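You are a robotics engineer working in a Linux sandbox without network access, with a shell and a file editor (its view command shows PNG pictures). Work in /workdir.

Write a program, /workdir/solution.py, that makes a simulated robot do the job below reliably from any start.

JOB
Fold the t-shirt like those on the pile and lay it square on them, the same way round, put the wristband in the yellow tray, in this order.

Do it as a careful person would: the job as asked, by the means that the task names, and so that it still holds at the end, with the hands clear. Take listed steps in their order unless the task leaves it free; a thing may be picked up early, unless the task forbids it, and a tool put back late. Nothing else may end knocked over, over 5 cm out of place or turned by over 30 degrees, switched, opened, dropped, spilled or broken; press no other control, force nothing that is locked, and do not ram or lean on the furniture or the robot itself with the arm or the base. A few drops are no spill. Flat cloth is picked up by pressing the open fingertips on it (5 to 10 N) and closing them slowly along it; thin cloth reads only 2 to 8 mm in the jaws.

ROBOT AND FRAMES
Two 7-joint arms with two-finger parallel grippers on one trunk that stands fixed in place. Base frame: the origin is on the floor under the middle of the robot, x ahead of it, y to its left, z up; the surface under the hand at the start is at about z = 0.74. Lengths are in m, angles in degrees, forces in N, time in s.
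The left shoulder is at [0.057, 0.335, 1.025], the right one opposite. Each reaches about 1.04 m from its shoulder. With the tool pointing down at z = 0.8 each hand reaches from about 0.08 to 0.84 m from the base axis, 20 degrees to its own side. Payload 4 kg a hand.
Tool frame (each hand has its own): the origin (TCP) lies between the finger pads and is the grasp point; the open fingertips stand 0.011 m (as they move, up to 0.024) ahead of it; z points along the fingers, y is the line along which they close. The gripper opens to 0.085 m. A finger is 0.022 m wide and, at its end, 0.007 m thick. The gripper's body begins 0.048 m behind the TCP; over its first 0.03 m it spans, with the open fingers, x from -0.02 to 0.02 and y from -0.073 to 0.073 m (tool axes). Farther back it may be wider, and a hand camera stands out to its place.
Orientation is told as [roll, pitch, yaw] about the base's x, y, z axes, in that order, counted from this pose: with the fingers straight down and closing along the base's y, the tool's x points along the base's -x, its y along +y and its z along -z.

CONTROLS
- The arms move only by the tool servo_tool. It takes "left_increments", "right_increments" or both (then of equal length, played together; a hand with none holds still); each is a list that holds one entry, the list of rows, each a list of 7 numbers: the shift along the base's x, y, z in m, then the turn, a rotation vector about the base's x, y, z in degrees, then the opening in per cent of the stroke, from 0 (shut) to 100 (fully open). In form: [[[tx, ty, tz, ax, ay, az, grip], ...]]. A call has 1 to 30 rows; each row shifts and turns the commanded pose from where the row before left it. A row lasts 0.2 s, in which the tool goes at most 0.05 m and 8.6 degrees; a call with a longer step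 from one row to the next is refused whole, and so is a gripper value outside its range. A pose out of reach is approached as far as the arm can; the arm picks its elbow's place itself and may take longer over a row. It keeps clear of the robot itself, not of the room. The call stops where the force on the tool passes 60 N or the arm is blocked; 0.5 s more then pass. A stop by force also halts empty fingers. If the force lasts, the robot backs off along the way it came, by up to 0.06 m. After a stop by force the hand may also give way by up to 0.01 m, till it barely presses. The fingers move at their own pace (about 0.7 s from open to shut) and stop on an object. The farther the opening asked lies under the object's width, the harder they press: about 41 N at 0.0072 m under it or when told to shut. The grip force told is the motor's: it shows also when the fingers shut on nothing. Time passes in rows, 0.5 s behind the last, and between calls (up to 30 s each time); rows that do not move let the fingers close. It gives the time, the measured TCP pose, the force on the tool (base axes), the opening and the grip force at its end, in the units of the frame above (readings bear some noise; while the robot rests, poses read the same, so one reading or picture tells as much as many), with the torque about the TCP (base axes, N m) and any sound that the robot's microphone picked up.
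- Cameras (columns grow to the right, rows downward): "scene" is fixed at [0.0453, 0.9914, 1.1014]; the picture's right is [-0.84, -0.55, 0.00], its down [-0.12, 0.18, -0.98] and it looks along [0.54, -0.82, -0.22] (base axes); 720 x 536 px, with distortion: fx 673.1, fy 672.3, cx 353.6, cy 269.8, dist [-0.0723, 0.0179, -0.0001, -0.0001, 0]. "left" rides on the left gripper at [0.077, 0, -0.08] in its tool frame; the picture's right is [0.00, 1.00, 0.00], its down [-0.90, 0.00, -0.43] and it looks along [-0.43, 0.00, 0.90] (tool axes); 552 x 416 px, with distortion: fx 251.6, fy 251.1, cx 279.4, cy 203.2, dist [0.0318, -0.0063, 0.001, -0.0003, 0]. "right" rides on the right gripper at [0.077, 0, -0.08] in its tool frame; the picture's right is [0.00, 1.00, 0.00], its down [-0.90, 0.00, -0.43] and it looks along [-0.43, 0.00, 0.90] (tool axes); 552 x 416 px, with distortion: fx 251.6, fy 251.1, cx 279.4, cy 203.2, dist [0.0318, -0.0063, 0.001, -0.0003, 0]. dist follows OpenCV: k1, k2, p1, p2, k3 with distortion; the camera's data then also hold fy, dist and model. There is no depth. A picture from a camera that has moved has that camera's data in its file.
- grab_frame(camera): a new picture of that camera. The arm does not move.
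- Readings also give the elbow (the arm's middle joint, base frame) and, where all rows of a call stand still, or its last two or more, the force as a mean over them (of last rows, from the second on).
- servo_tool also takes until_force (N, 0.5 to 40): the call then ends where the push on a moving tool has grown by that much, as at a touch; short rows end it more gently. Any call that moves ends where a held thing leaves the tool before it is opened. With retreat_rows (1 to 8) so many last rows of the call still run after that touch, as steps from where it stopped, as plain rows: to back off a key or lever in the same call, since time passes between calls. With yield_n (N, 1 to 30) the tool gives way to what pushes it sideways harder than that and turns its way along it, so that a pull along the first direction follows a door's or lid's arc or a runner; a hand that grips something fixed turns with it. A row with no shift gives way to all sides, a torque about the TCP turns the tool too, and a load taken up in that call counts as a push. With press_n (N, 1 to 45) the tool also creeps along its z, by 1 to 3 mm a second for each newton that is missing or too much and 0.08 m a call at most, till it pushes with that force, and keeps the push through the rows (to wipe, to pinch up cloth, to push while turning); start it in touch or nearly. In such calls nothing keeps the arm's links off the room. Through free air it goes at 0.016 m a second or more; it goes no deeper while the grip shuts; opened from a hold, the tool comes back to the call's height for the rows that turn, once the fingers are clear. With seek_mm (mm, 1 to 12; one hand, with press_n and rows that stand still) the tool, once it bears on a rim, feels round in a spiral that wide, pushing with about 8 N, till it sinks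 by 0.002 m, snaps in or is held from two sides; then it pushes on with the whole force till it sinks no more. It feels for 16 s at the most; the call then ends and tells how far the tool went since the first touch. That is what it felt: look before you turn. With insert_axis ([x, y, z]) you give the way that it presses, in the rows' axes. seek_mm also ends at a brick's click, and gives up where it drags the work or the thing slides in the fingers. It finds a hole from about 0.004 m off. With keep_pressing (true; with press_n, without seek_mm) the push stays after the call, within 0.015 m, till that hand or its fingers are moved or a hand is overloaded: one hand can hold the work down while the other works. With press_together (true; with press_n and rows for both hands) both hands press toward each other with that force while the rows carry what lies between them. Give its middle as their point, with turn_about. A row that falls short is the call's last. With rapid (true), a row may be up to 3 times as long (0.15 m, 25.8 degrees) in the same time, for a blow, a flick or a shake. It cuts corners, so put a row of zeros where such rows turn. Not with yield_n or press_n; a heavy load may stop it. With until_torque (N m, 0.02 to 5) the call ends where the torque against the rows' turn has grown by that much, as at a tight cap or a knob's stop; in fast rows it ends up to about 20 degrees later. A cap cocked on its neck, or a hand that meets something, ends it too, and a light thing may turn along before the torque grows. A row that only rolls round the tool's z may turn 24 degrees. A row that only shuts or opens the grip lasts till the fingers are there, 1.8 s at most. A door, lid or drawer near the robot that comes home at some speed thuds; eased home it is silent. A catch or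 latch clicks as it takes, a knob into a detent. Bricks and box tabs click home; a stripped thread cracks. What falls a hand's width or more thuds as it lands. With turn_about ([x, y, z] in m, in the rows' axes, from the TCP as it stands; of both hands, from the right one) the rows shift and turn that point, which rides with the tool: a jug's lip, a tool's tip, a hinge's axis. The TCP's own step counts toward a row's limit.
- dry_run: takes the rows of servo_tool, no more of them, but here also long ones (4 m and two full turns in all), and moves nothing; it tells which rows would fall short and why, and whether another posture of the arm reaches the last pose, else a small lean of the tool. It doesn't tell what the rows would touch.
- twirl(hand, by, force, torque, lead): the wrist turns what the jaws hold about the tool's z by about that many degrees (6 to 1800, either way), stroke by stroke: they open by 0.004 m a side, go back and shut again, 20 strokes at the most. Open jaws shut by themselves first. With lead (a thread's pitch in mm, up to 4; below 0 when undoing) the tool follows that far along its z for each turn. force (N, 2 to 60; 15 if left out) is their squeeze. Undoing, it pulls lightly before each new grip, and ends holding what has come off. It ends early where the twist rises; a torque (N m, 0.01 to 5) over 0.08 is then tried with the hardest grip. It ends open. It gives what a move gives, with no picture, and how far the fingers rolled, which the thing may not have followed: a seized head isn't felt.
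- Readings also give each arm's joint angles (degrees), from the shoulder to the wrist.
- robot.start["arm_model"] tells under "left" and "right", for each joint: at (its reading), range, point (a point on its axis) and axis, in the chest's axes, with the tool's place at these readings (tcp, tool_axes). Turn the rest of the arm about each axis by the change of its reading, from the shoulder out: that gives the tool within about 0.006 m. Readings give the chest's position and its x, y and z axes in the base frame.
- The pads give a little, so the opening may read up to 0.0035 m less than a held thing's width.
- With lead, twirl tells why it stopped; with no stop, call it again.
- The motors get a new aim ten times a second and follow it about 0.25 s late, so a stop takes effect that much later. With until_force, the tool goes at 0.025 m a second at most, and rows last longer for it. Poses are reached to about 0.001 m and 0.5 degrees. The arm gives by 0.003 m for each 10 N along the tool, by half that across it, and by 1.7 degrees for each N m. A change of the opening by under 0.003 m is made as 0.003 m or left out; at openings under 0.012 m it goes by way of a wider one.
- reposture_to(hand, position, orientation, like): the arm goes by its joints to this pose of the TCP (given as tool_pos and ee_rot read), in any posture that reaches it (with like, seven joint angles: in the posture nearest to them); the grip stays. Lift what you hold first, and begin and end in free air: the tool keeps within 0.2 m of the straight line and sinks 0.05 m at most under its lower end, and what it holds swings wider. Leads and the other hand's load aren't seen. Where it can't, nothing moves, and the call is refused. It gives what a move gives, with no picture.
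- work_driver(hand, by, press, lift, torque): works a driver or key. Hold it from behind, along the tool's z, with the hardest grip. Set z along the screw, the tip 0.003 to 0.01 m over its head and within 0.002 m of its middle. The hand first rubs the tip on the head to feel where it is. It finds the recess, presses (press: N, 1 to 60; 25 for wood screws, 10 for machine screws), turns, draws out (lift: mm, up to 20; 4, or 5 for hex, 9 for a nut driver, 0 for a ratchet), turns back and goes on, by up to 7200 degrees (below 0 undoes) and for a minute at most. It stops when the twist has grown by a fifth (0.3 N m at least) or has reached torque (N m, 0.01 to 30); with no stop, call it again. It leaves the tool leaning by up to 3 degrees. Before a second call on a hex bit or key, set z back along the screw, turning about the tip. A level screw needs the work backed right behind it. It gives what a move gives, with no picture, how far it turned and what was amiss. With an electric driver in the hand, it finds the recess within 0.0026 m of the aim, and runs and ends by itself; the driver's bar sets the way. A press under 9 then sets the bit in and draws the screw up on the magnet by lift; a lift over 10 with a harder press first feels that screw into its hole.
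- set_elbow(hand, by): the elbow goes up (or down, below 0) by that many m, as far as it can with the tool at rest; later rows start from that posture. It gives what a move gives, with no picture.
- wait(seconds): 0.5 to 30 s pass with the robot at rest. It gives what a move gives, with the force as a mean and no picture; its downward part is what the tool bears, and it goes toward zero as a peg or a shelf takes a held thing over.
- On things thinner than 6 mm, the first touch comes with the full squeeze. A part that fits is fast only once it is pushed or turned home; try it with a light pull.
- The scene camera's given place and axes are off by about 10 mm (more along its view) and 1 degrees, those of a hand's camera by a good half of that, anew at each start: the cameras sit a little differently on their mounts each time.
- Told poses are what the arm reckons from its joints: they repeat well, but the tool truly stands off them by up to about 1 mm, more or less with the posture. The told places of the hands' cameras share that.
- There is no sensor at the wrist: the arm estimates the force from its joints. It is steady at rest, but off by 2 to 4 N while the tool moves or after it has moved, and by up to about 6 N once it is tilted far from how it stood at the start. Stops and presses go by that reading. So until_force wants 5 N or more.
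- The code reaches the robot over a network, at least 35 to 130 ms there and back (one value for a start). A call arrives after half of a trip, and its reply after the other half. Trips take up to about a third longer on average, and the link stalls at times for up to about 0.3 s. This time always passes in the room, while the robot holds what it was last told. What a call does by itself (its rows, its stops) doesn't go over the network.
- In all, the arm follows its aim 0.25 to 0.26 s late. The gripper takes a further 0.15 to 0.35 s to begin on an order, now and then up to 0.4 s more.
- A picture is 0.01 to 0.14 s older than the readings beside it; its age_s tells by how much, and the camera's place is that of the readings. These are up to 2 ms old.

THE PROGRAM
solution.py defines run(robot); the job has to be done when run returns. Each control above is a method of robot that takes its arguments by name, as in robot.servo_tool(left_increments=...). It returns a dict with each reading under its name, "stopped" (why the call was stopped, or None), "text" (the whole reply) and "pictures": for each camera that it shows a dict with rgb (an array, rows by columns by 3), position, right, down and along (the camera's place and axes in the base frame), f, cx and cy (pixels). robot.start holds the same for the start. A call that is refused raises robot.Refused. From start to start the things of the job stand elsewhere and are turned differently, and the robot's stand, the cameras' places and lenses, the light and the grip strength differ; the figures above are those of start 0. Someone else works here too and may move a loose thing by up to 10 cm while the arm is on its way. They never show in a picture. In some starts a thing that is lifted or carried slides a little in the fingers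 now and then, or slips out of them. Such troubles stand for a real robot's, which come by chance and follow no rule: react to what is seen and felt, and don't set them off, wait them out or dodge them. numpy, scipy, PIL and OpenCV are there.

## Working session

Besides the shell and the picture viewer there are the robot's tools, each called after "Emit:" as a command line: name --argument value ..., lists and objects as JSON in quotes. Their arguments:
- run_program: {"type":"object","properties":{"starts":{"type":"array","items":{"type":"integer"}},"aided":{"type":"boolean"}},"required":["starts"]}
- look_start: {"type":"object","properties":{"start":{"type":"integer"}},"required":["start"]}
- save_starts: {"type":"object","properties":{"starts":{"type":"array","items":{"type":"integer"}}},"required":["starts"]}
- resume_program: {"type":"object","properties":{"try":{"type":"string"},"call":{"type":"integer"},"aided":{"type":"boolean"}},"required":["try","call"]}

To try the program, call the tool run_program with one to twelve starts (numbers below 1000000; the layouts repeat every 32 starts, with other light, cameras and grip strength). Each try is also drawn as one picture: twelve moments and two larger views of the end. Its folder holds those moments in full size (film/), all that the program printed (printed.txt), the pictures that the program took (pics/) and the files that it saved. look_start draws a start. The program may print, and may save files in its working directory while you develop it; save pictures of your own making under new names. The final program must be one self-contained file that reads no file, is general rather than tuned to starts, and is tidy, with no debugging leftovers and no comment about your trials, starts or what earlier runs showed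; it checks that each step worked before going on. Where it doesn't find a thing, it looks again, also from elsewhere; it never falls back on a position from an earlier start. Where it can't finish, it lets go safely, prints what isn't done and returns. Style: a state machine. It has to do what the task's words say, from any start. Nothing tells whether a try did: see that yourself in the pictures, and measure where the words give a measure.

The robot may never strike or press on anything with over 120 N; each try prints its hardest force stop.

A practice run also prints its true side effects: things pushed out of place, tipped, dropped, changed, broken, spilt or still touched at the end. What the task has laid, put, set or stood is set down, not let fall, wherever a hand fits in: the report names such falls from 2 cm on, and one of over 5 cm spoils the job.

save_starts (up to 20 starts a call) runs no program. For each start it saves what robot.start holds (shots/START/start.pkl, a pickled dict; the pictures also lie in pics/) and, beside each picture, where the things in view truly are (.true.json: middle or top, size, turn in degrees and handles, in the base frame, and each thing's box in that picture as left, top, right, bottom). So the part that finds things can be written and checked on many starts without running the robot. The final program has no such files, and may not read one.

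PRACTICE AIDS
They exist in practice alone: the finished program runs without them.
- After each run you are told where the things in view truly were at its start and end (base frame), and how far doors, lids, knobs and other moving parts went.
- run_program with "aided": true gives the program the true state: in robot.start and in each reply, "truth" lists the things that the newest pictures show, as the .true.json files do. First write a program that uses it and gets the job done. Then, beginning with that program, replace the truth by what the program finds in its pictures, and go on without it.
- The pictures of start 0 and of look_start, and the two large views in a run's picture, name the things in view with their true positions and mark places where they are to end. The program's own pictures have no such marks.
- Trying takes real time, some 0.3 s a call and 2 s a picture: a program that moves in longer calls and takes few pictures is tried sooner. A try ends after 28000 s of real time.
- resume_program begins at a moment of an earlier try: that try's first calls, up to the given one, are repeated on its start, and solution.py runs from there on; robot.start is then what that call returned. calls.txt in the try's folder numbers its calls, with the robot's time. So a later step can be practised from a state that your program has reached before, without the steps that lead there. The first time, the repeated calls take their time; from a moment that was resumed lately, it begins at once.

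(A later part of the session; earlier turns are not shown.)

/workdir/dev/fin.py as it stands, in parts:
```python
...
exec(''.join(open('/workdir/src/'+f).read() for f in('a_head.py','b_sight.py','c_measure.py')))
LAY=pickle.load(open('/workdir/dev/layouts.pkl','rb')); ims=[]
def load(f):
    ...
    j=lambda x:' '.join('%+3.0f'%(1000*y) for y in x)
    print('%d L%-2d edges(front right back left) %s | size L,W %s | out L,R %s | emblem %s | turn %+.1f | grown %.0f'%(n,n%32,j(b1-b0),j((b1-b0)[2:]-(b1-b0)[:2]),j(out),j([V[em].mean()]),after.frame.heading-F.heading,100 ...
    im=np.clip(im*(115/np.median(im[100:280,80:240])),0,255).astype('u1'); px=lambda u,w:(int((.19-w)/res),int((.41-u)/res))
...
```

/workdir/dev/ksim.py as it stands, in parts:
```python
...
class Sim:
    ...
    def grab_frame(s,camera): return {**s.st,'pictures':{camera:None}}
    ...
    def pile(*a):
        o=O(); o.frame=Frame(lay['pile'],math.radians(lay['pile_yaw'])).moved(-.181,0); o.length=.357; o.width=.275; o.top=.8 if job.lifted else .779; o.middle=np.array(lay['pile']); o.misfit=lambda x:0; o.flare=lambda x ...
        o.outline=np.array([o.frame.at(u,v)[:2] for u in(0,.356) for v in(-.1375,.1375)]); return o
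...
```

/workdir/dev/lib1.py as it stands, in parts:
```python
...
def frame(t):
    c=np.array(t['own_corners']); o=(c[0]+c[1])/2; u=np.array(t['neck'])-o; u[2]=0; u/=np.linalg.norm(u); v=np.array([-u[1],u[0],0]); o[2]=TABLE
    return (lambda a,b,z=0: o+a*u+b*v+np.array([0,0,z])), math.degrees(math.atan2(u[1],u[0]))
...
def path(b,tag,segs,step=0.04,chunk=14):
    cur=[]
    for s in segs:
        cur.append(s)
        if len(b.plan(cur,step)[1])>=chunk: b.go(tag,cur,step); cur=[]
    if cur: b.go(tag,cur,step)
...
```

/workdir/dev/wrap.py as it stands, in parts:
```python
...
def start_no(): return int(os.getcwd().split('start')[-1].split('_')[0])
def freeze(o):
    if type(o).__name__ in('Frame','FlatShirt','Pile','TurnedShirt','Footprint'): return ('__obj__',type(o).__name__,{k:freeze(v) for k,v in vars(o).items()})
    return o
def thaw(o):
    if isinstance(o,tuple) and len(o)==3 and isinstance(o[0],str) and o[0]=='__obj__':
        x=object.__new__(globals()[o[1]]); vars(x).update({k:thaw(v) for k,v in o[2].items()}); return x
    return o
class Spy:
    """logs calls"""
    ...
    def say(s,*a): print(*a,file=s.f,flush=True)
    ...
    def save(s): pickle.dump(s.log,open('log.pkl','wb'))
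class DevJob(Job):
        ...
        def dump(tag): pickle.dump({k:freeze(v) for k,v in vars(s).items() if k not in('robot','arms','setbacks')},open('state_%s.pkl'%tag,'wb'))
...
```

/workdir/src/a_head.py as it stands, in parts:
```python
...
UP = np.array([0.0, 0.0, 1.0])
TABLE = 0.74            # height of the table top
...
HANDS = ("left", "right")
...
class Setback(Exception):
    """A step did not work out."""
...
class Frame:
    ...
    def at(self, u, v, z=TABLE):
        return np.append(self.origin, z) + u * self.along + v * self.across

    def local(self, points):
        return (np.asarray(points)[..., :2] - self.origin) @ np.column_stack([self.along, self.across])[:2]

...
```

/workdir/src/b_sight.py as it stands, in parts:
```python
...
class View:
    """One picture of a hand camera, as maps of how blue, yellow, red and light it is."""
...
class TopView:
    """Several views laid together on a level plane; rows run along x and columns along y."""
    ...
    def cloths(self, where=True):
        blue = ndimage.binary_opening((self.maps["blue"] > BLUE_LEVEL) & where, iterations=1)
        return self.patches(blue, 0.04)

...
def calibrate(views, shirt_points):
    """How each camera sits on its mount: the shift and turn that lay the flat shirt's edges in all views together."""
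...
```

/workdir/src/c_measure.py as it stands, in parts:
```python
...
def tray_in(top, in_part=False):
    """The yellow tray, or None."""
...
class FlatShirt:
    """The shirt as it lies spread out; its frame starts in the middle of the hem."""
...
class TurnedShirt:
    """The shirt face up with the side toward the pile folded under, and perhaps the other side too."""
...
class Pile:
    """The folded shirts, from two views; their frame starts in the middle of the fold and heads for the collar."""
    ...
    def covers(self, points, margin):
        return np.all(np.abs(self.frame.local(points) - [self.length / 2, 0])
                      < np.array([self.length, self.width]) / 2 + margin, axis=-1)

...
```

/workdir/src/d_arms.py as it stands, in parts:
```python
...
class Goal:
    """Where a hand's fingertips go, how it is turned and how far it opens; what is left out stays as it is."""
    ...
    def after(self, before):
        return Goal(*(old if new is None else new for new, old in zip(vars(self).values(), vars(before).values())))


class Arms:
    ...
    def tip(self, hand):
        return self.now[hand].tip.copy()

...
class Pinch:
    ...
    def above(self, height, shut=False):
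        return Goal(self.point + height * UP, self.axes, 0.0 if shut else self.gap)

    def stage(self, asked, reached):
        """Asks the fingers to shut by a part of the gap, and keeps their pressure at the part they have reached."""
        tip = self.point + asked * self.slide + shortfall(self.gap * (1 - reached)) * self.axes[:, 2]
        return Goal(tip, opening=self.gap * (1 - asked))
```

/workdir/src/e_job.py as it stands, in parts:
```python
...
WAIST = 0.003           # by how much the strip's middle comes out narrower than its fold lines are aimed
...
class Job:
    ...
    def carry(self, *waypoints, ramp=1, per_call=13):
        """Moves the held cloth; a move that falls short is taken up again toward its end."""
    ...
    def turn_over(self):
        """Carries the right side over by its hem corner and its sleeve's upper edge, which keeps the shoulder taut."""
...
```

```bash
cd /workdir; cp solution.py dev/old/clean048.py; cp -r src dev/old/src048; cat runs/048_start1061/calls.txt | tr '\n' ';' | cut -c1-3000; echo; cat runs/048_start1071/calls.txt | tr '\n' ';' | cut -c1-3200; ls runs/048_start1061/pics | grep png | tr '\n' ' '; python3 dev/fin.py view/fin.png $(ls runs|grep ^048|grep -v -e 1061 -e 1071)
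```

```text
1 9.3 s reposture_to;2 18.0 s reposture_to;3 19.4 s servo_tool;4 22.4 s servo_tool;5 22.6 s grab_frame;6 22.7 s grab_frame;7 25.8 s servo_tool;8 25.9 s grab_frame;9 26.1 s grab_frame;10 29.2 s servo_tool;11 29.3 s grab_frame;12 29.5 s grab_frame;13 32.0 s servo_tool;14 32.2 s grab_frame;15 34.2 s servo_tool;16 34.4 s grab_frame;17 38.2 s servo_tool;18 43.5 s reposture_to;19 44.4 s servo_tool;20 48.4 s servo_tool;21 48.5 s grab_frame;22 48.7 s grab_frame;23 51.2 s servo_tool;24 53.5 s servo_tool;25 54.5 s servo_tool;26 55.8 s servo_tool;27 57.0 s wait;28 57.8 s servo_tool;29 63.2 s servo_tool;30 65.5 s servo_tool;31 67.1 s servo_tool;32 71.1 s servo_tool;33 74.3 s reposture_to;34 75.9 s servo_tool;35 78.5 s servo_tool;36 78.6 s grab_frame;37 78.8 s grab_frame;38 81.4 s servo_tool;39 81.6 s grab_frame;40 81.8 s grab_frame;41 84.4 s servo_tool;42 85.3 s servo_tool;43 88.2 s servo_tool;44 88.3 s grab_frame;45 88.5 s grab_frame;46 92.1 s servo_tool;47 92.3 s grab_frame;48 92.5 s grab_frame;49 95.5 s servo_tool;50 95.7 s grab_frame;51 95.8 s grab_frame;52 98.5 s servo_tool;53 98.6 s grab_frame;54 100.1 s servo_tool;55 100.2 s grab_frame;56 104.0 s servo_tool;57 108.9 s reposture_to;58 109.8 s servo_tool;59 114.0 s servo_tool;60 114.2 s grab_frame;61 114.3 s grab_frame;62 116.8 s servo_tool;63 119.0 s servo_tool;64 120.9 s servo_tool;65 123.1 s servo_tool;66 125.0 s servo_tool;67 127.2 s servo_tool;68 128.3 s wait;69 129.2 s servo_tool;70 130.1 s servo_tool;71 133.2 s servo_tool;72 134.8 s servo_tool;73 138.6 s servo_tool;74 141.8 s reposture_to;75 142.6 s servo_tool;76 145.2 s servo_tool;77 145.4 s grab_frame;78 145.6 s grab_frame;79 148.3 s servo_tool;80 148.5 s grab_frame;81 148.6 s grab_frame;82 151.1 s servo_tool;83 151.9 s servo_tool;84 154.9 s servo_tool;85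 155.1 s grab_frame;86 155.3 s grab_frame;87 159.0 s servo_tool;88 159.2 s grab_frame;89 159.4 s grab_frame;90 162.4 s servo_tool;91 162.6 s grab_frame;92 162.7 s grab_frame;93 165.2 s servo_tool;94 165.4 s grab_frame;95 167.4 s servo_tool;96 167.6 s grab_frame;97 170.7 s servo_tool;98 172.5 s reposture_to;99 176.8 s reposture_to;100 177.6 s servo_tool;101 181.8 s servo_tool;102 182.0 s grab_frame;103 182.2 s grab_frame;104 183.8 s servo_tool;105 186.1 s servo_tool;106 187.9 s servo_tool;107 190.2 s servo_tool;108 192.0 s servo_tool;109 194.3 s servo_tool;110 195.4 s wait;111 196.3 s servo_tool;112 197.1 s servo_tool;113 199.9 s servo_tool;114 202.1 s servo_tool;115 203.2 s wait;116 207.0 s servo_tool;117 210.2 s reposture_to;118 211.1 s servo_tool;

1 7.5 s reposture_to;2 16.3 s reposture_to;3 17.7 s servo_tool;4 20.7 s servo_tool;5 20.7 s grab_frame;6 20.9 s grab_frame;7 23.9 s servo_tool;8 24.0 s grab_frame;9 24.1 s grab_frame;10 26.3 s servo_tool;11 26.4 s grab_frame;12 26.5 s grab_frame;13 28.9 s servo_tool;14 28.9 s grab_frame;15 30.3 s servo_tool;16 30.4 s grab_frame;17 33.7 s servo_tool;18 38.5 s reposture_to;19 39.2 s servo_tool;20 42.2 s servo_tool;21 42.3 s grab_frame;22 42.4 s grab_frame;23 44.1 s servo_tool;24 46.8 s servo_tool;25 47.6 s servo_tool;26 50.7 s servo_tool;27 53.5 s servo_tool;28 56.8 s servo_tool;29 58.8 s servo_tool;30 59.8 s servo_tool;31 64.5 s servo_tool;32 67.3 s reposture_to;33 68.1 s servo_tool;34 69.7 s servo_tool;35 69.8 s grab_frame;36 69.9 s grab_frame;37 71.7 s servo_tool;38 71.8 s grab_frame;39 71.9 s grab_frame;40 73.7 s servo_tool;41 76.7 s reposture_to;42 77.5 s servo_tool;43 81.4 s servo_tool;44 81.5 s grab_frame;45 81.6 s grab_frame;46 84.0 s servo_tool;47 86.4 s servo_tool;48 87.3 s servo_tool;49 89.7 s servo_tool;50 92.8 s servo_tool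;51 95.3 s servo_tool;52 96.5 s servo_tool;53 100.0 s servo_tool;54 103.8 s reposture_to;55 107.0 s reposture_to;56 107.8 s servo_tool;57 110.1 s servo_tool;58 110.2 s grab_frame;59 110.3 s grab_frame;60 112.9 s servo_tool;61 113.0 s grab_frame;62 113.1 s grab_frame;63 115.4 s servo_tool;64 115.5 s grab_frame;65 117.5 s servo_tool;66 117.6 s grab_frame;67 120.6 s servo_tool;68 124.0 s servo_tool;69 126.0 s servo_tool;70 127.9 s servo_tool;71 128.9 s servo_tool;72 132.0 s servo_tool;73 132.1 s grab_frame;74 132.2 s grab_frame;75 134.6 s servo_tool;76 143.4 s servo_tool;77 144.9 s servo_tool;78 148.4 s servo_tool;79 149.5 s wait;80 151.6 s servo_tool;81 155.7 s servo_tool;82 157.5 s servo_tool;83 158.7 s servo_tool;84 163.0 s reposture_to;85 168.6 s reposture_to;86 169.9 s servo_tool;87 172.4 s servo_tool;88 172.4 s grab_frame;89 172.6 s grab_frame;90 175.1 s servo_tool;91 175.2 s grab_frame;92 175.3 s grab_frame;93 177.9 s servo_tool;94 179.5 s servo_tool;95 182.3 s servo_tool;96 182.3 s grab_frame;97 182.5 s grab_frame;98 185.4 s servo_tool;99 185.5 s grab_frame;100 185.6 s grab_frame;101 188.0 s servo_tool;102 188.0 s grab_frame;103 188.2 s grab_frame;104 190.0 s wait;105 192.4 s servo_tool;106 193.9 s servo_tool;107 196.7 s servo_tool;108 196.8 s grab_frame;109 196.9 s grab_frame;110 199.9 s servo_tool;111 200.0 s grab_frame;112 200.2 s grab_frame;113 203.1 s servo_tool;114 203.2 s grab_frame;115 203.3 s grab_frame;116 206.4 s servo_tool;117 206.5 s grab_frame;118 207.7 s servo_tool;119 207.8 s grab_frame;120 209.0 s wait;121 211.9 s servo_tool;122 214.2 s reposture_to;123 215.8 s servo_tool;124 218.5 s servo_tool;125 218.6 s grab_frame;126 218.8 s grab_frame;127 222.3 s servo_tool;128 222.4 s grab_frame;129 222.5 s grab_frame;130 225.5 s servo_tool;131 225.6 s grab_frame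;132 225.7 s grab_frame;133 227.2 s wait;134 229.3 s servo_tool;135 230.8 s servo_tool;136 234.4 s servo_tool;137 234.4 s grab_frame;138 234.6 s grab_frame;139 238.2 s servo_tool;140 238.2 s grab_frame;141 238.3 s grab_frame;142 241.3 s servo_tool;143 241.4 s grab_frame;144 241.5 s grab_frame;145 243.0 s wait;146 244.1 s wait;147 246.6 s servo_t
000_left.png 000_right.png 000_scene.png 007_left.png 008_right.png 011_left.png 012_right.png 014_left.png 015_right.png 018_right.png 020_right.png 027_left.png 029_right.png 047_left.png 048_right.png 050_left.png 051_right.png 056_left.png 057_right.png 060_left.png 061_right.png 063_left.png 064_right.png 067_right.png 069_right.png 076_left.png 077_right.png 097_left.png 098_right.png 101_left.png 102_right.png 106_left.png 107_right.png 110_left.png 111_right.png 113_left.png 114_right.png 116_right.png 119_right.png 126_left.png 127_right.png Traceback (most recent call last):
  File "/workdir/dev/fin.py", line 15, in <module>
    b0,b1=before.bounds(before.outline),before.bounds(after.outline); P=before.frame.local(after.outline)
          ^^^^^^^^^^^^^
AttributeError: 'Pile' object has no attribute 'bounds'
```

View /workdir/runs/048_start1061/film.png

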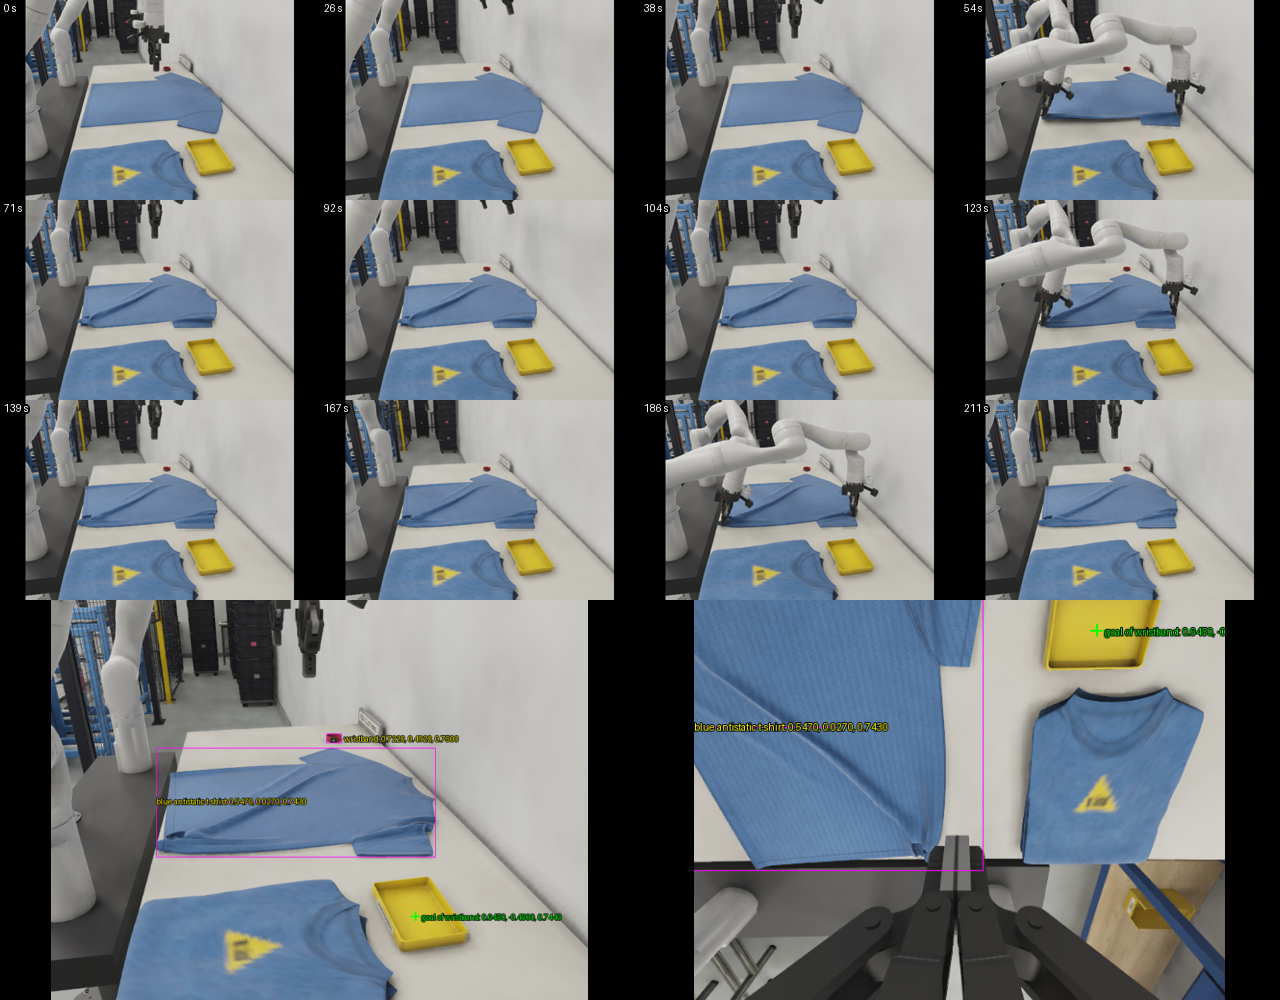

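View /workdir/runs/048_start1071/film.png

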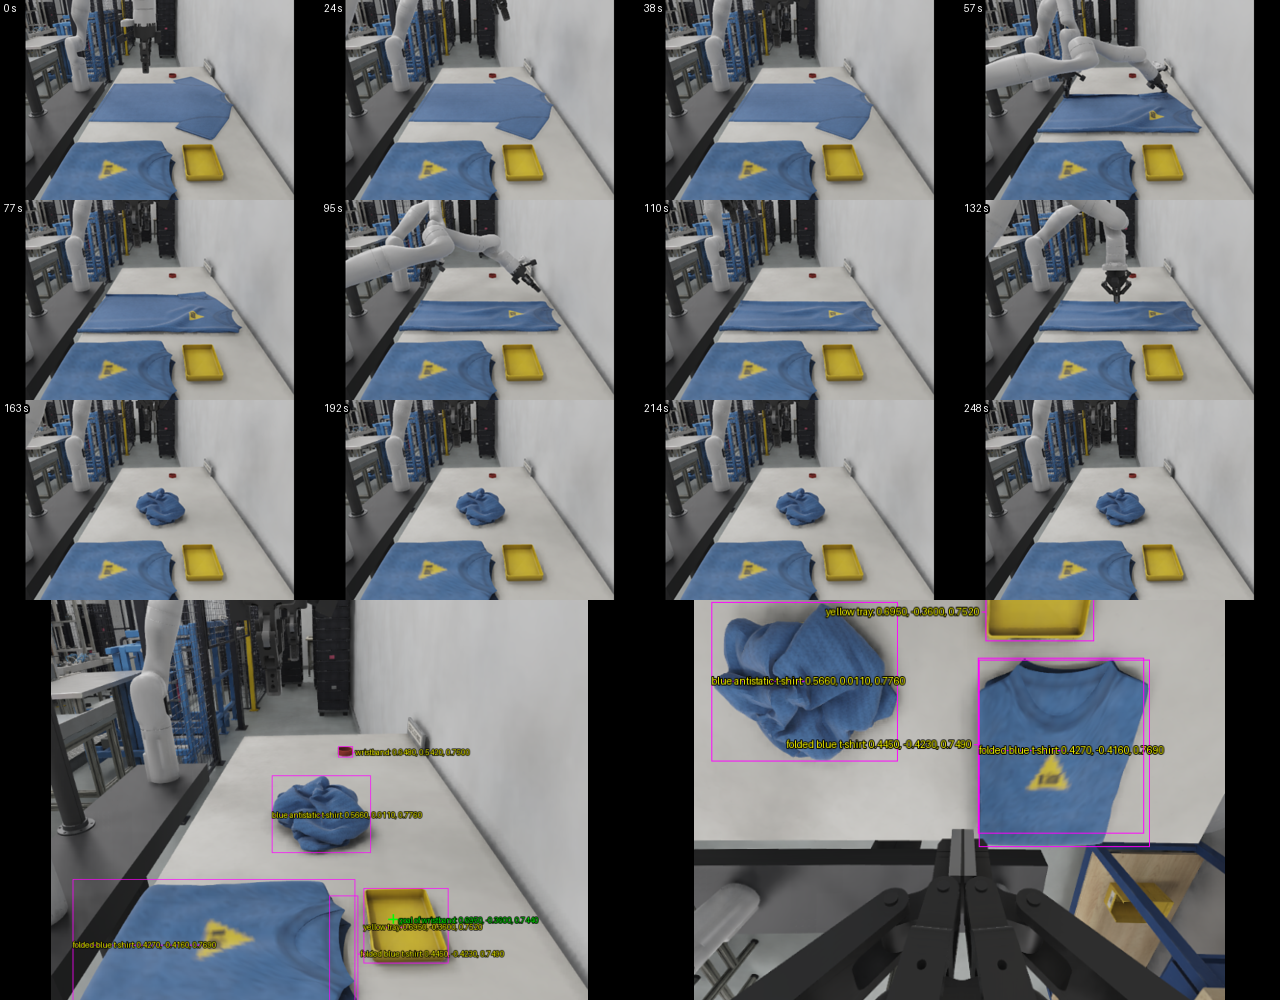

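View /workdir/view/fin.png

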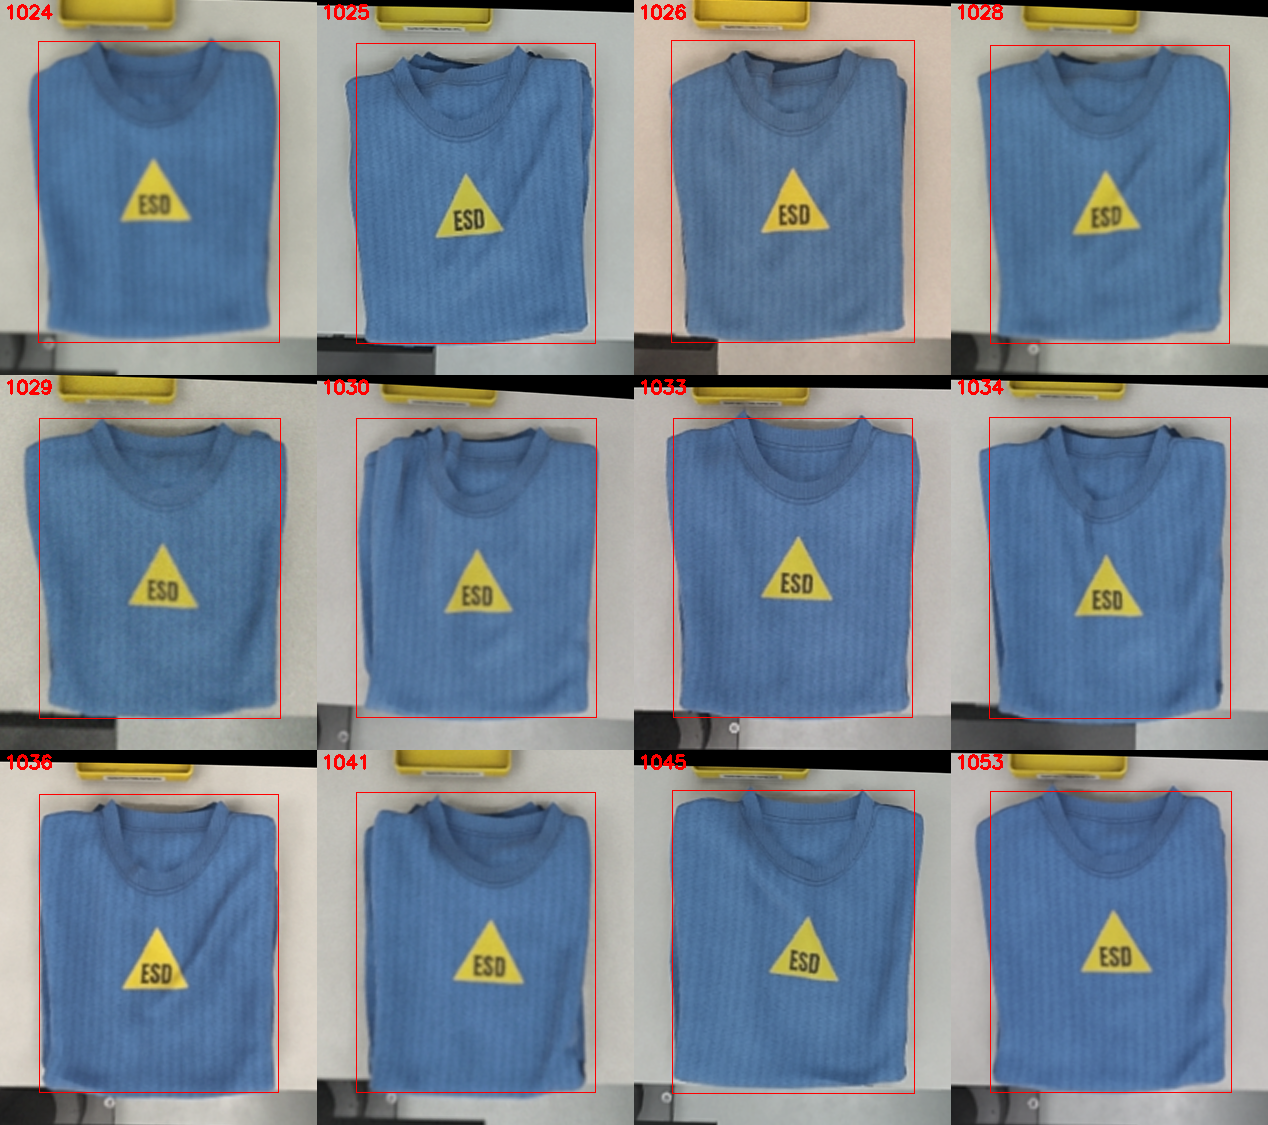

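```bash
cd /workdir && python3 - <<'E'
s=open('dev/fin.py').read()
s=s.replace("LAY=pickle.load","def _b(self,o):\n    p=self.frame.local(o); return np.concatenate([p.min(0),p.max(0)])\nPile.bounds=_b\nLAY=pickle.load",1)
s=s.replace("1000*(after.top-before.top)))","1000*(after.top-before.top)),'| pats',(len([1 for c,p in pics if c=='right' and p['position'][2]>1.325 ])-6)//2)")
open('dev/fin.py','w').write(s)
E
cat > dev/mk_res.py <<'E'
"""mk_res.py exp.py run[:i] ...: solution.py = src + wrap + state of that clean run (i = index of the inspect pictures) + experiment"""
import sys,os,json,pickle,glob,base64,zlib
SRC=''.join(open('/workdir/src/'+f).read() for f in('a_head.py','b_sight.py','c_measure.py','d_arms.py','e_job.py'))
WR=open('/workdir/dev/wrap.py').read(); exec(SRC+WR)
LAY=pickle.load(open('/workdir/dev/layouts.pkl','rb'))
def load(f):
    p={k:np.array(v) if isinstance(v,list) and k!='dist' else v for k,v in json.load(open(f[:-4]+'.json')).items()}
    p['rgb']=cv2.imread(f)[...,::-1].copy(); return f.split('_')[-1][:-4],p
CF='/workdir/dev/res.pkl'; CACHE=pickle.load(open(CF,'rb')) if os.path.exists(CF) else {}; ST={}
for arg in sys.argv[2:]:
    run_,*ii=arg.split(':'); n=int(run_.split('start')[1])
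    if arg not in CACHE:
        pics=[load(f) for f in sorted(glob.glob('/workdir/runs/%s/pics/*.png'%run_)) if not os.path.basename(f).startswith('000')]; V=lambda i:View(*pics[i])
        views=[V(i) for i in range(6)]; M={h:np.zeros(6) for h in HANDS}; top=TopView(views,M); M=calibrate(views,top.xy[top.cloths()[0]]); top=TopView(views,M)
        sh,pl=top.cloths()[:2]; pile=Pile([V(7),V(6)],M,top.xy[pl].mean(0)); flat=FlatShirt(top,sh,2*pile.length-.01); t2=TopView(views,M,TABLE+.015)
        st=dict(mounts=M,pile=pile,flat=flat,tray=tray_in(t2),half_width=(pile.width+WAIST)/2,shirt_y=flat.frame.origin[1],band=np.array(LAY[n%32]['band']))
        if ii:
            i=int(ii[0]); top=TopView([V(k) for k in range(i,i+4)],M); st['shirt']=TurnedShirt(top,top.cloths(~pile.covers(top.xy,.012))[0],flat)
            if st['shirt'].narrow: st['pile']=Pile([V(i+5),V(i+4)],M,pile.middle); st['shirt_y']=st['shirt'].frame.at(.35,0)[1]
        CACHE[arg]={k:freeze(v) for k,v in st.items()}; pickle.dump(CACHE,open(CF,'wb'))
    ST[n]=CACHE[arg]
open('/workdir/solution.py','w').write(SRC+WR+'\nimport base64,zlib\nST=pickle.loads(zlib.decompress(base64.b64decode(%r)))\n'%base64.b64encode(zlib.compress(pickle.dumps(ST)))+open('/workdir/dev/res_head.py').read()+open(sys.argv[1]).read())
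E
cat > dev/res_head.py <<'E'
def run(robot):
    spy=Spy(robot); job=DevJob(spy); vars(job).update({k:thaw(v) for k,v in ST[start_no()].items()}); pickle.dump(job.mounts,open('mounts.pkl','wb')); pickle.dump(ST[start_no()],open('st.pkl','wb'))
    np.set_printoptions(precision=4,suppress=True,linewidth=200)
    try: experiment(job,spy)
    except Exception: spy.say(traceback.format_exc()); print(traceback.format_exc()[-300:])
    finally: spy.save()
def skip_once(obj,name,value=None):
    def f(*a,**k): delattr(obj,name); return value
    setattr(obj,name,f)
def at_pinch(job):
    """the hands already hover over the pinch"""
    skip_once(job.arms,'regroup')
    def reach(mask,pinches):
        del job.reach_for
        for h,p in pinches.items(): job.robot.say(h,'off by',p.above(.016).tip-job.arms.tip(h)); job.arms.now[h]=p.above(.016)
    job.reach_for=reach
def snap(spy,*cams):
    for c in cams or HANDS: spy.grab_frame(camera=c)
E
cat > /tmp/e.py <<'E'
def experiment(job,spy):
    spy.tag='turn_over'; at_pinch(job); carry=job.carry; n=[0]
    def c(*w,**k):
        n[0]+=1
        if n[0]<=2: snap(spy,'right')
        if n[0]==2: k['per_call']=2
        carry(*w,**k)
        if n[0]==2: snap(spy,'right'); raise Setback('stop')
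    job.carry=c; job.turn_over()
E
python3 dev/mk_res.py /tmp/e.py 048_start1061 && python3 dev/fin.py view/fin.png $(ls runs|grep ^048|grep -v -e 1061 -e 1071)
```

```text
1058 L2  edges(front right back left)  -2  +3  -4  +2 | size L,W  -2  -0 | out L,R  +5  +4 | emblem  +5 | turn +0.7 | grown 30 | pats 0
1059 L3  edges(front right back left)  +1  -2 +14  +1 | size L,W +13  +3 | out L,R  +8  +8 | emblem  +0 | turn -0.3 | grown 24 | pats 1
1062 L6  edges(front right back left)  -7  +1  -7  -0 | size L,W  -1  -1 | out L,R  +5  +8 | emblem  -3 | turn -1.3 | grown 29 | pats 1
1066 L10 edges(front right back left)  -8  -5  +7  +5 | size L,W +15  +9 | out L,R  +3  +4 | emblem  -8 | turn -1.0 | grown 23 | pats 2
1069 L13 edges(front right back left)  +0  -5  +2  +6 | size L,W  +2 +11 | out L,R  +6  +7 | emblem  -2 | turn -0.2 | grown 26 | pats 0
1076 L20 edges(front right back left)  -2  +0  +3  -0 | size L,W  +5  -0 | out L,R  +2  +5 | emblem  -9 | turn +0.4 | grown 27 | pats 2
1077 L21 edges(front right back left)  -1  +1  +2  -1 | size L,W  +3  -1 | out L,R  +3  +8 | emblem  +3 | turn -1.2 | grown 29 | pats 1
1085 L29 edges(front right back left)  +6  -5 +17  +1 | size L,W +11  +6 | out L,R  +2  +6 | emblem  -9 | turn -2.2 | grown 26 | pats 2
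1086 L30 edges(front right back left)  +8  -6 +14  +9 | size L,W  +6 +15 | out L,R +12  +7 | emblem  -3 | turn -0.5 | grown 29 | pats 2
1087 L31 edges(front right back left)  -3  -0  +6  +7 | size L,W  +9  +8 | out L,R  +8  +4 | emblem  -2 | turn +0.5 | grown 26 | pats 0
```

Emit:
resume_program --try "048_start1061" --call 23

```text
start 1061: the program ran to its end; ended at 63 s after 10 calls; force stops 0; side effects: esd shirt is still touched; picture: runs/049_start1061/film.png
truly, at the start (base frame, m): blue antistatic t-shirt middle [0.571, 0.05, 0.742], its own corners (two of the hem, then the upper outer ends) [[0.201, -0.194, 0.742], [0.207, 0.303, 0.742], [0.758, 0.41, 0.742], [0.749, -0.314, 0.741]], the middle of its top edge [0.882, 0.046, 0.742], 100% lying open; wristband middle [0.722, 0.492, 0.75], turned -14.0 degrees; yellow tray top [0.645, -0.46, 0.744], turned -90.0 degrees; yellow tray middle [0.645, -0.46, 0.752], turned -90.0 degrees; folded blue t-shirt middle [0.377, -0.516, 0.769], turned -89.0 degrees; folded blue t-shirt middle [0.395, -0.523, 0.749], turned -91.0 degrees
truly, at the end (base frame, m): blue antistatic t-shirt middle [0.54, -0.192, 0.886], its own corners (two of the hem, then the upper outer ends) [[0.193, -0.219, 1.113], [0.164, -0.046, 0.73], [0.712, 0.072, 0.742], [0.779, -0.343, 1.083]], the middle of its top edge [0.839, -0.26, 0.821], 52% lying open; wristband middle [0.722, 0.492, 0.75], turned -14.0 degrees; yellow tray top [0.645, -0.46, 0.744], turned -90.0 degrees; yellow tray middle [0.645, -0.46, 0.752], turned -90.0 degrees
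047, near_z), (-half - 0.155, far_z), 20, 0))
    ~~~~~~~~~~^^^^^^^^^^^^^^^^^^^^^^^^^^^^^^^^^^^^^^^^^^^^^^^^^^^^^^^^^^^^^^
  File "solution.py", line 1253, in c
    if n[0]==2: snap(spy,'right'); raise Setback('stop')
                                   ^^^^^^^^^^^^^^^^^^^^^
<run_path>.Setback: stop
```

```bash
cd /workdir; cut -c1-170 runs/049_start1061/trace.txt; ls runs/049_start1061/pics
```

```text
left off by [ 0.0011  0.0007 -0.0004]
right off by [-0.0001  0.0001 -0.0001]
#1/1 turn_over n=8 t=53.6 wall=45  
     l [0.2219, -0.156, 0.7674] F [0.6, -1.4, 7.0] o 0.0035 21.4 [ 46  56 -28  82   6  55 -67]
     r [0.7855, -0.2384, 0.7671] F [0.2, -2.2, 4.5] o 0.004 15.7 [  0  79 -50  28  53  80 -54]
#3/3 turn_over n=1 t=55.4 wall=72  
     l [0.222, -0.1539, 0.794] F [1.9, -1.2, 1.3] o 0.0035 21.4 [ 45  54 -28  81   5  58 -67]
     r [0.7848, -0.2385, 0.7921] F [-1.1, 2.1, -0.3] o 0.004 21.7 [  0  77 -49  26  52  82 -53]
#5/5 turn_over n=2 t=57.4 wall=111  
     l [0.2185, -0.1661, 0.8717] F [1.6, -0.7, 1.0] o 0.0035 22.1 [ 45  45 -30  82   3  60 -68]
     r [0.7829, -0.2575, 0.871] F [0.2, 0.3, -0.6] o 0.004 21.3 [ -2  72 -53  26  53  88 -44]
#6/6 turn_over n=2 t=58.7 wall=120  
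     l [0.2142, -0.1784, 0.9483] F [1.7, -0.7, 0.8] o 0.0035 21.8 [ 45  38 -31  80   1  64 -69]
     r [0.7792, -0.2768, 0.9469] F [-1.2, 0.5, -0.1] o 0.004 21.7 [ -3  66 -53  24  51  92 -34]
#7/7 turn_over n=2 t=59.8 wall=156  
     l [0.2118, -0.1902, 1.0258] F [0.8, -0.5, 0.6] o 0.0035 21.5 [ 44  32 -34  75   0  69 -71]
     r [0.7749, -0.2962, 1.0235] F [-1.1, 2.1, -0.8] o 0.004 21.8 [ -5  60 -54  24  50  94 -25]
#8/8 turn_over n=2 t=60.8 wall=172  
     l [0.2079, -0.2025, 1.1017] F [0.7, -0.8, 1.1] o 0.0035 21.4 [ 45  28 -34  68   0  74 -72]
     r [0.7699, -0.3162, 1.0985] F [-1.5, 2.0, -1.3] o 0.004 21.8 [ -8  54 -58  23  52  94 -16]
#9/9 turn_over n=1 t=62.6 wall=198  
     l [0.2066, -0.2083, 1.1397] F [0.1, -2.2, 1.4] o 0.0035 21.6 [ 46  26 -34  64  -1  77 -73]
     r [0.7683, -0.3243, 1.1357] F [-0.5, 0.3, -1.2] o 0.004 21.8 [-10  51 -58  24  51  93 -12]
Traceback (most recent call last):
  File "solution.py", line 1231, in run
    try: experiment(job,spy)
         ~~~~~~~~~~^^^^^^^^^
  File "solution.py", line 1254, in experiment
    job.carry=c; job.turn_over()
                 ~~~~~~~~~~~~~^^
  File "solution.py", line 890, in turn_over
    self.carry(both((-half - 0.047, near_z), (-half - 0.155, far_z), 20, 0))
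    ~~~~~~~~~~^^^^^^^^^^^^^^^^^^^^^^^^^^^^^^^^^^^^^^^^^^^^^^^^^^^^^^^^^^^^^^
  File "solution.py", line 1253, in c
    if n[0]==2: snap(spy,'right'); raise Setback('stop')
                                   ^^^^^^^^^^^^^^^^^^^^^
<run_path>.Setback: stop

034_right.json
034_right.png
036_right.json
036_right.png
043_right.json
043_right.png
```

View /workdir/view/fin.png

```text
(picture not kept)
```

```bash
cd /workdir; cat > /tmp/e.py <<'E'
def experiment(job,spy):
    spy.tag='turn_over'; skip_once(job.arms,'regroup'); carry=job.carry
    spy.say({k:v for k,v in spy.start.items() if 'open' in k or 'force' in k or 'tool_pos' in k})
    def take(mask,th,rows,**p):
        for h in HANDS:
            g=p[h].stage(1,1); job.arms.now[h]=Goal(g.tip+.03*UP,p[h].axes,0.0)
    job.take_cloth=take
    def c(*w,**k):
        snap(spy,'right')
        try: carry(*w,**k)
        finally: snap(spy,'right')
        raise Setback('stop')
    job.carry=c; job.turn_over()
E
python3 dev/mk_res.py /tmp/e.py 048_start1061
```

```text
(no output)
```

Emit:
resume_program --try "048_start1061" --call 25

```text
start 1061: the program ran to its end; ended at 57 s after 3 calls; force stops 0; side effects: esd shirt is still touched; picture: runs/050_start1061/film.png
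truly, at the start (base frame, m): blue antistatic t-shirt middle [0.571, 0.05, 0.742], its own corners (two of the hem, then the upper outer ends) [[0.201, -0.194, 0.742], [0.207, 0.303, 0.742], [0.758, 0.41, 0.742], [0.749, -0.314, 0.741]], the middle of its top edge [0.882, 0.046, 0.742], 100% lying open; wristband middle [0.722, 0.492, 0.75], turned -14.0 degrees; yellow tray top [0.645, -0.46, 0.744], turned -90.0 degrees; yellow tray middle [0.645, -0.46, 0.752], turned -90.0 degrees; folded blue t-shirt middle [0.377, -0.516, 0.769], turned -89.0 degrees; folded blue t-shirt middle [0.395, -0.523, 0.749], turned -91.0 degrees
truly, at the end (base frame, m): blue antistatic t-shirt middle [0.537, -0.198, 0.885], its own corners (two of the hem, then the upper outer ends) [[0.192, -0.219, 1.113], [0.164, -0.057, 0.723], [0.708, 0.061, 0.742], [0.776, -0.343, 1.082]], the middle of its top edge [0.836, -0.265, 0.82], 50% lying open; yellow tray top [0.645, -0.46, 0.744], turned -90.0 degrees; yellow tray middle [0.645, -0.46, 0.752], turned -90.0 degrees
~~~~~~~~~^^
  File "solution.py", line 890, in turn_over
    self.carry(both((-half - 0.047, near_z), (-half - 0.155, far_z), 20, 0))
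    ~~~~~~~~~~^^^^^^^^^^^^^^^^^^^^^^^^^^^^^^^^^^^^^^^^^^^^^^^^^^^^^^^^^^^^^^
  File "solution.py", line 1257, in c
    raise Setback('stop')
<run_path>.Setback: stop
```

```bash
cd /workdir; R=$(ls runs|tail -1); cut -c1-400 runs/$R/trace.txt | head -8; python3 -c "
import cv2,glob,numpy as np
f=sorted(glob.glob('runs/049_start1061/pics/*.png'))[:2]+sorted(glob.glob('runs/$R/pics/*.png')); print(f)
ims=[cv2.resize(cv2.imread(x)[100:340,160:400],None,fx=1.3,fy=1.3) for x in f]; cv2.imwrite('view/a.png',np.hstack(ims))"
```

```text
{'left_tool_pos': [0.2217, -0.154, 0.7943], 'left_force': [1.7, 0.8, 1.5], 'left_opening': 0.004, 'left_finger_force': 21.8, 'right_tool_pos': [0.7842, -0.2371, 0.7929], 'right_force': [-1.2, 0.2, -0.1], 'right_opening': 0.0051, 'right_finger_force': 3.5}
#2/2 turn_over n=9 t=57.2 wall=24  
     l [0.2066, -0.2085, 1.1398] F [0.5, -0.3, 0.4] o 0.0035 21.7 [ 46  27 -34  64  -1  77 -73]
     r [0.7676, -0.3252, 1.1371] F [-0.2, 1.0, -1.6] o 0.0051 4.2 [-10  51 -59  24  52  93 -12]
Traceback (most recent call last):
  File "solution.py", line 1231, in run
    try: experiment(job,spy)
         ~~~~~~~~~~^^^^^^^^^
['runs/049_start1061/pics/034_right.png', 'runs/049_start1061/pics/036_right.png', 'runs/050_start1061/pics/036_right.png', 'runs/050_start1061/pics/038_right.png']
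```

View /workdir/view/a.png

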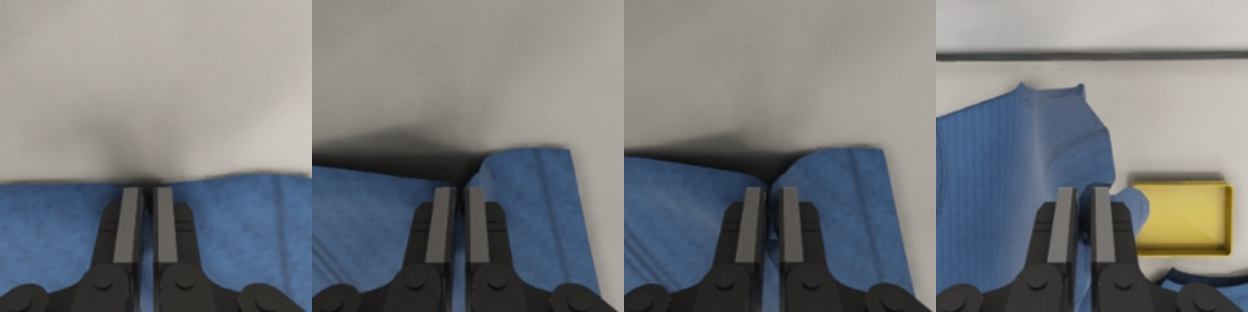

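```bash
cd /workdir && cat > dev/gf.py <<'E'
import sys,glob,pickle,numpy as np,os,re
rows=[]
for d in sorted(glob.glob('runs/0[2-4]*')):
    if not os.path.exists(d+'/trace.txt'): continue
    tag=None; seq={}
    for l in open(d+'/trace.txt'):
        m=re.match(r'#\S+ (\w+) n=',l)
        if m: tag=m.group(1); left='left the tool' in l; continue
        m=re.match(r'\s+([lr]) \[(.*?)\] F \[(.*?)\] o (\S+) (\S+)',l)
        if m and tag in('turn_over','tuck_side','stack'):
            o,f=float(m.group(4)),float(m.group(5))
            if .001<o<.015 or left: seq.setdefault((tag,m.group(1)),[]).append((o,f,left))
    for k,s in seq.items(): rows.append((d[5:],k,s))
print(len(rows))
for tag in('turn_over','tuck_side','stack'):
  for h in 'lr':
    S=[s for d,k,s in rows if k==(tag,h) and len(s)>2]; f=np.array([s[1][1] for s in S]); o=np.array([s[1][0] for s in S])
    print(tag,h,len(S),'force after lift pct',np.percentile(f,[0,2,5,10,25,50,75,100]),'opening',np.percentile(o*1000,[0,5,25,50,75,95,100]).round(1))
for d,k,s in rows:
    if len(s)>1 and (min(x[1] for x in s[1:])<12 or any(x[2] for x in s)): print(d,*k,' '.join('%.1f/%.0f%s'%(1000*o,f,'!'*l) for o,f,l in s))
E
python3 dev/gf.py | cut -c1-170 | head -120
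```

```text
Traceback (most recent call last):
  File "/workdir/dev/gf.py", line 11, in <module>
    o,f=float(m.group(4)),float(m.group(5))
                          ~~~~~^^^^^^^^^^^^
ValueError: could not convert string to float: '['
```

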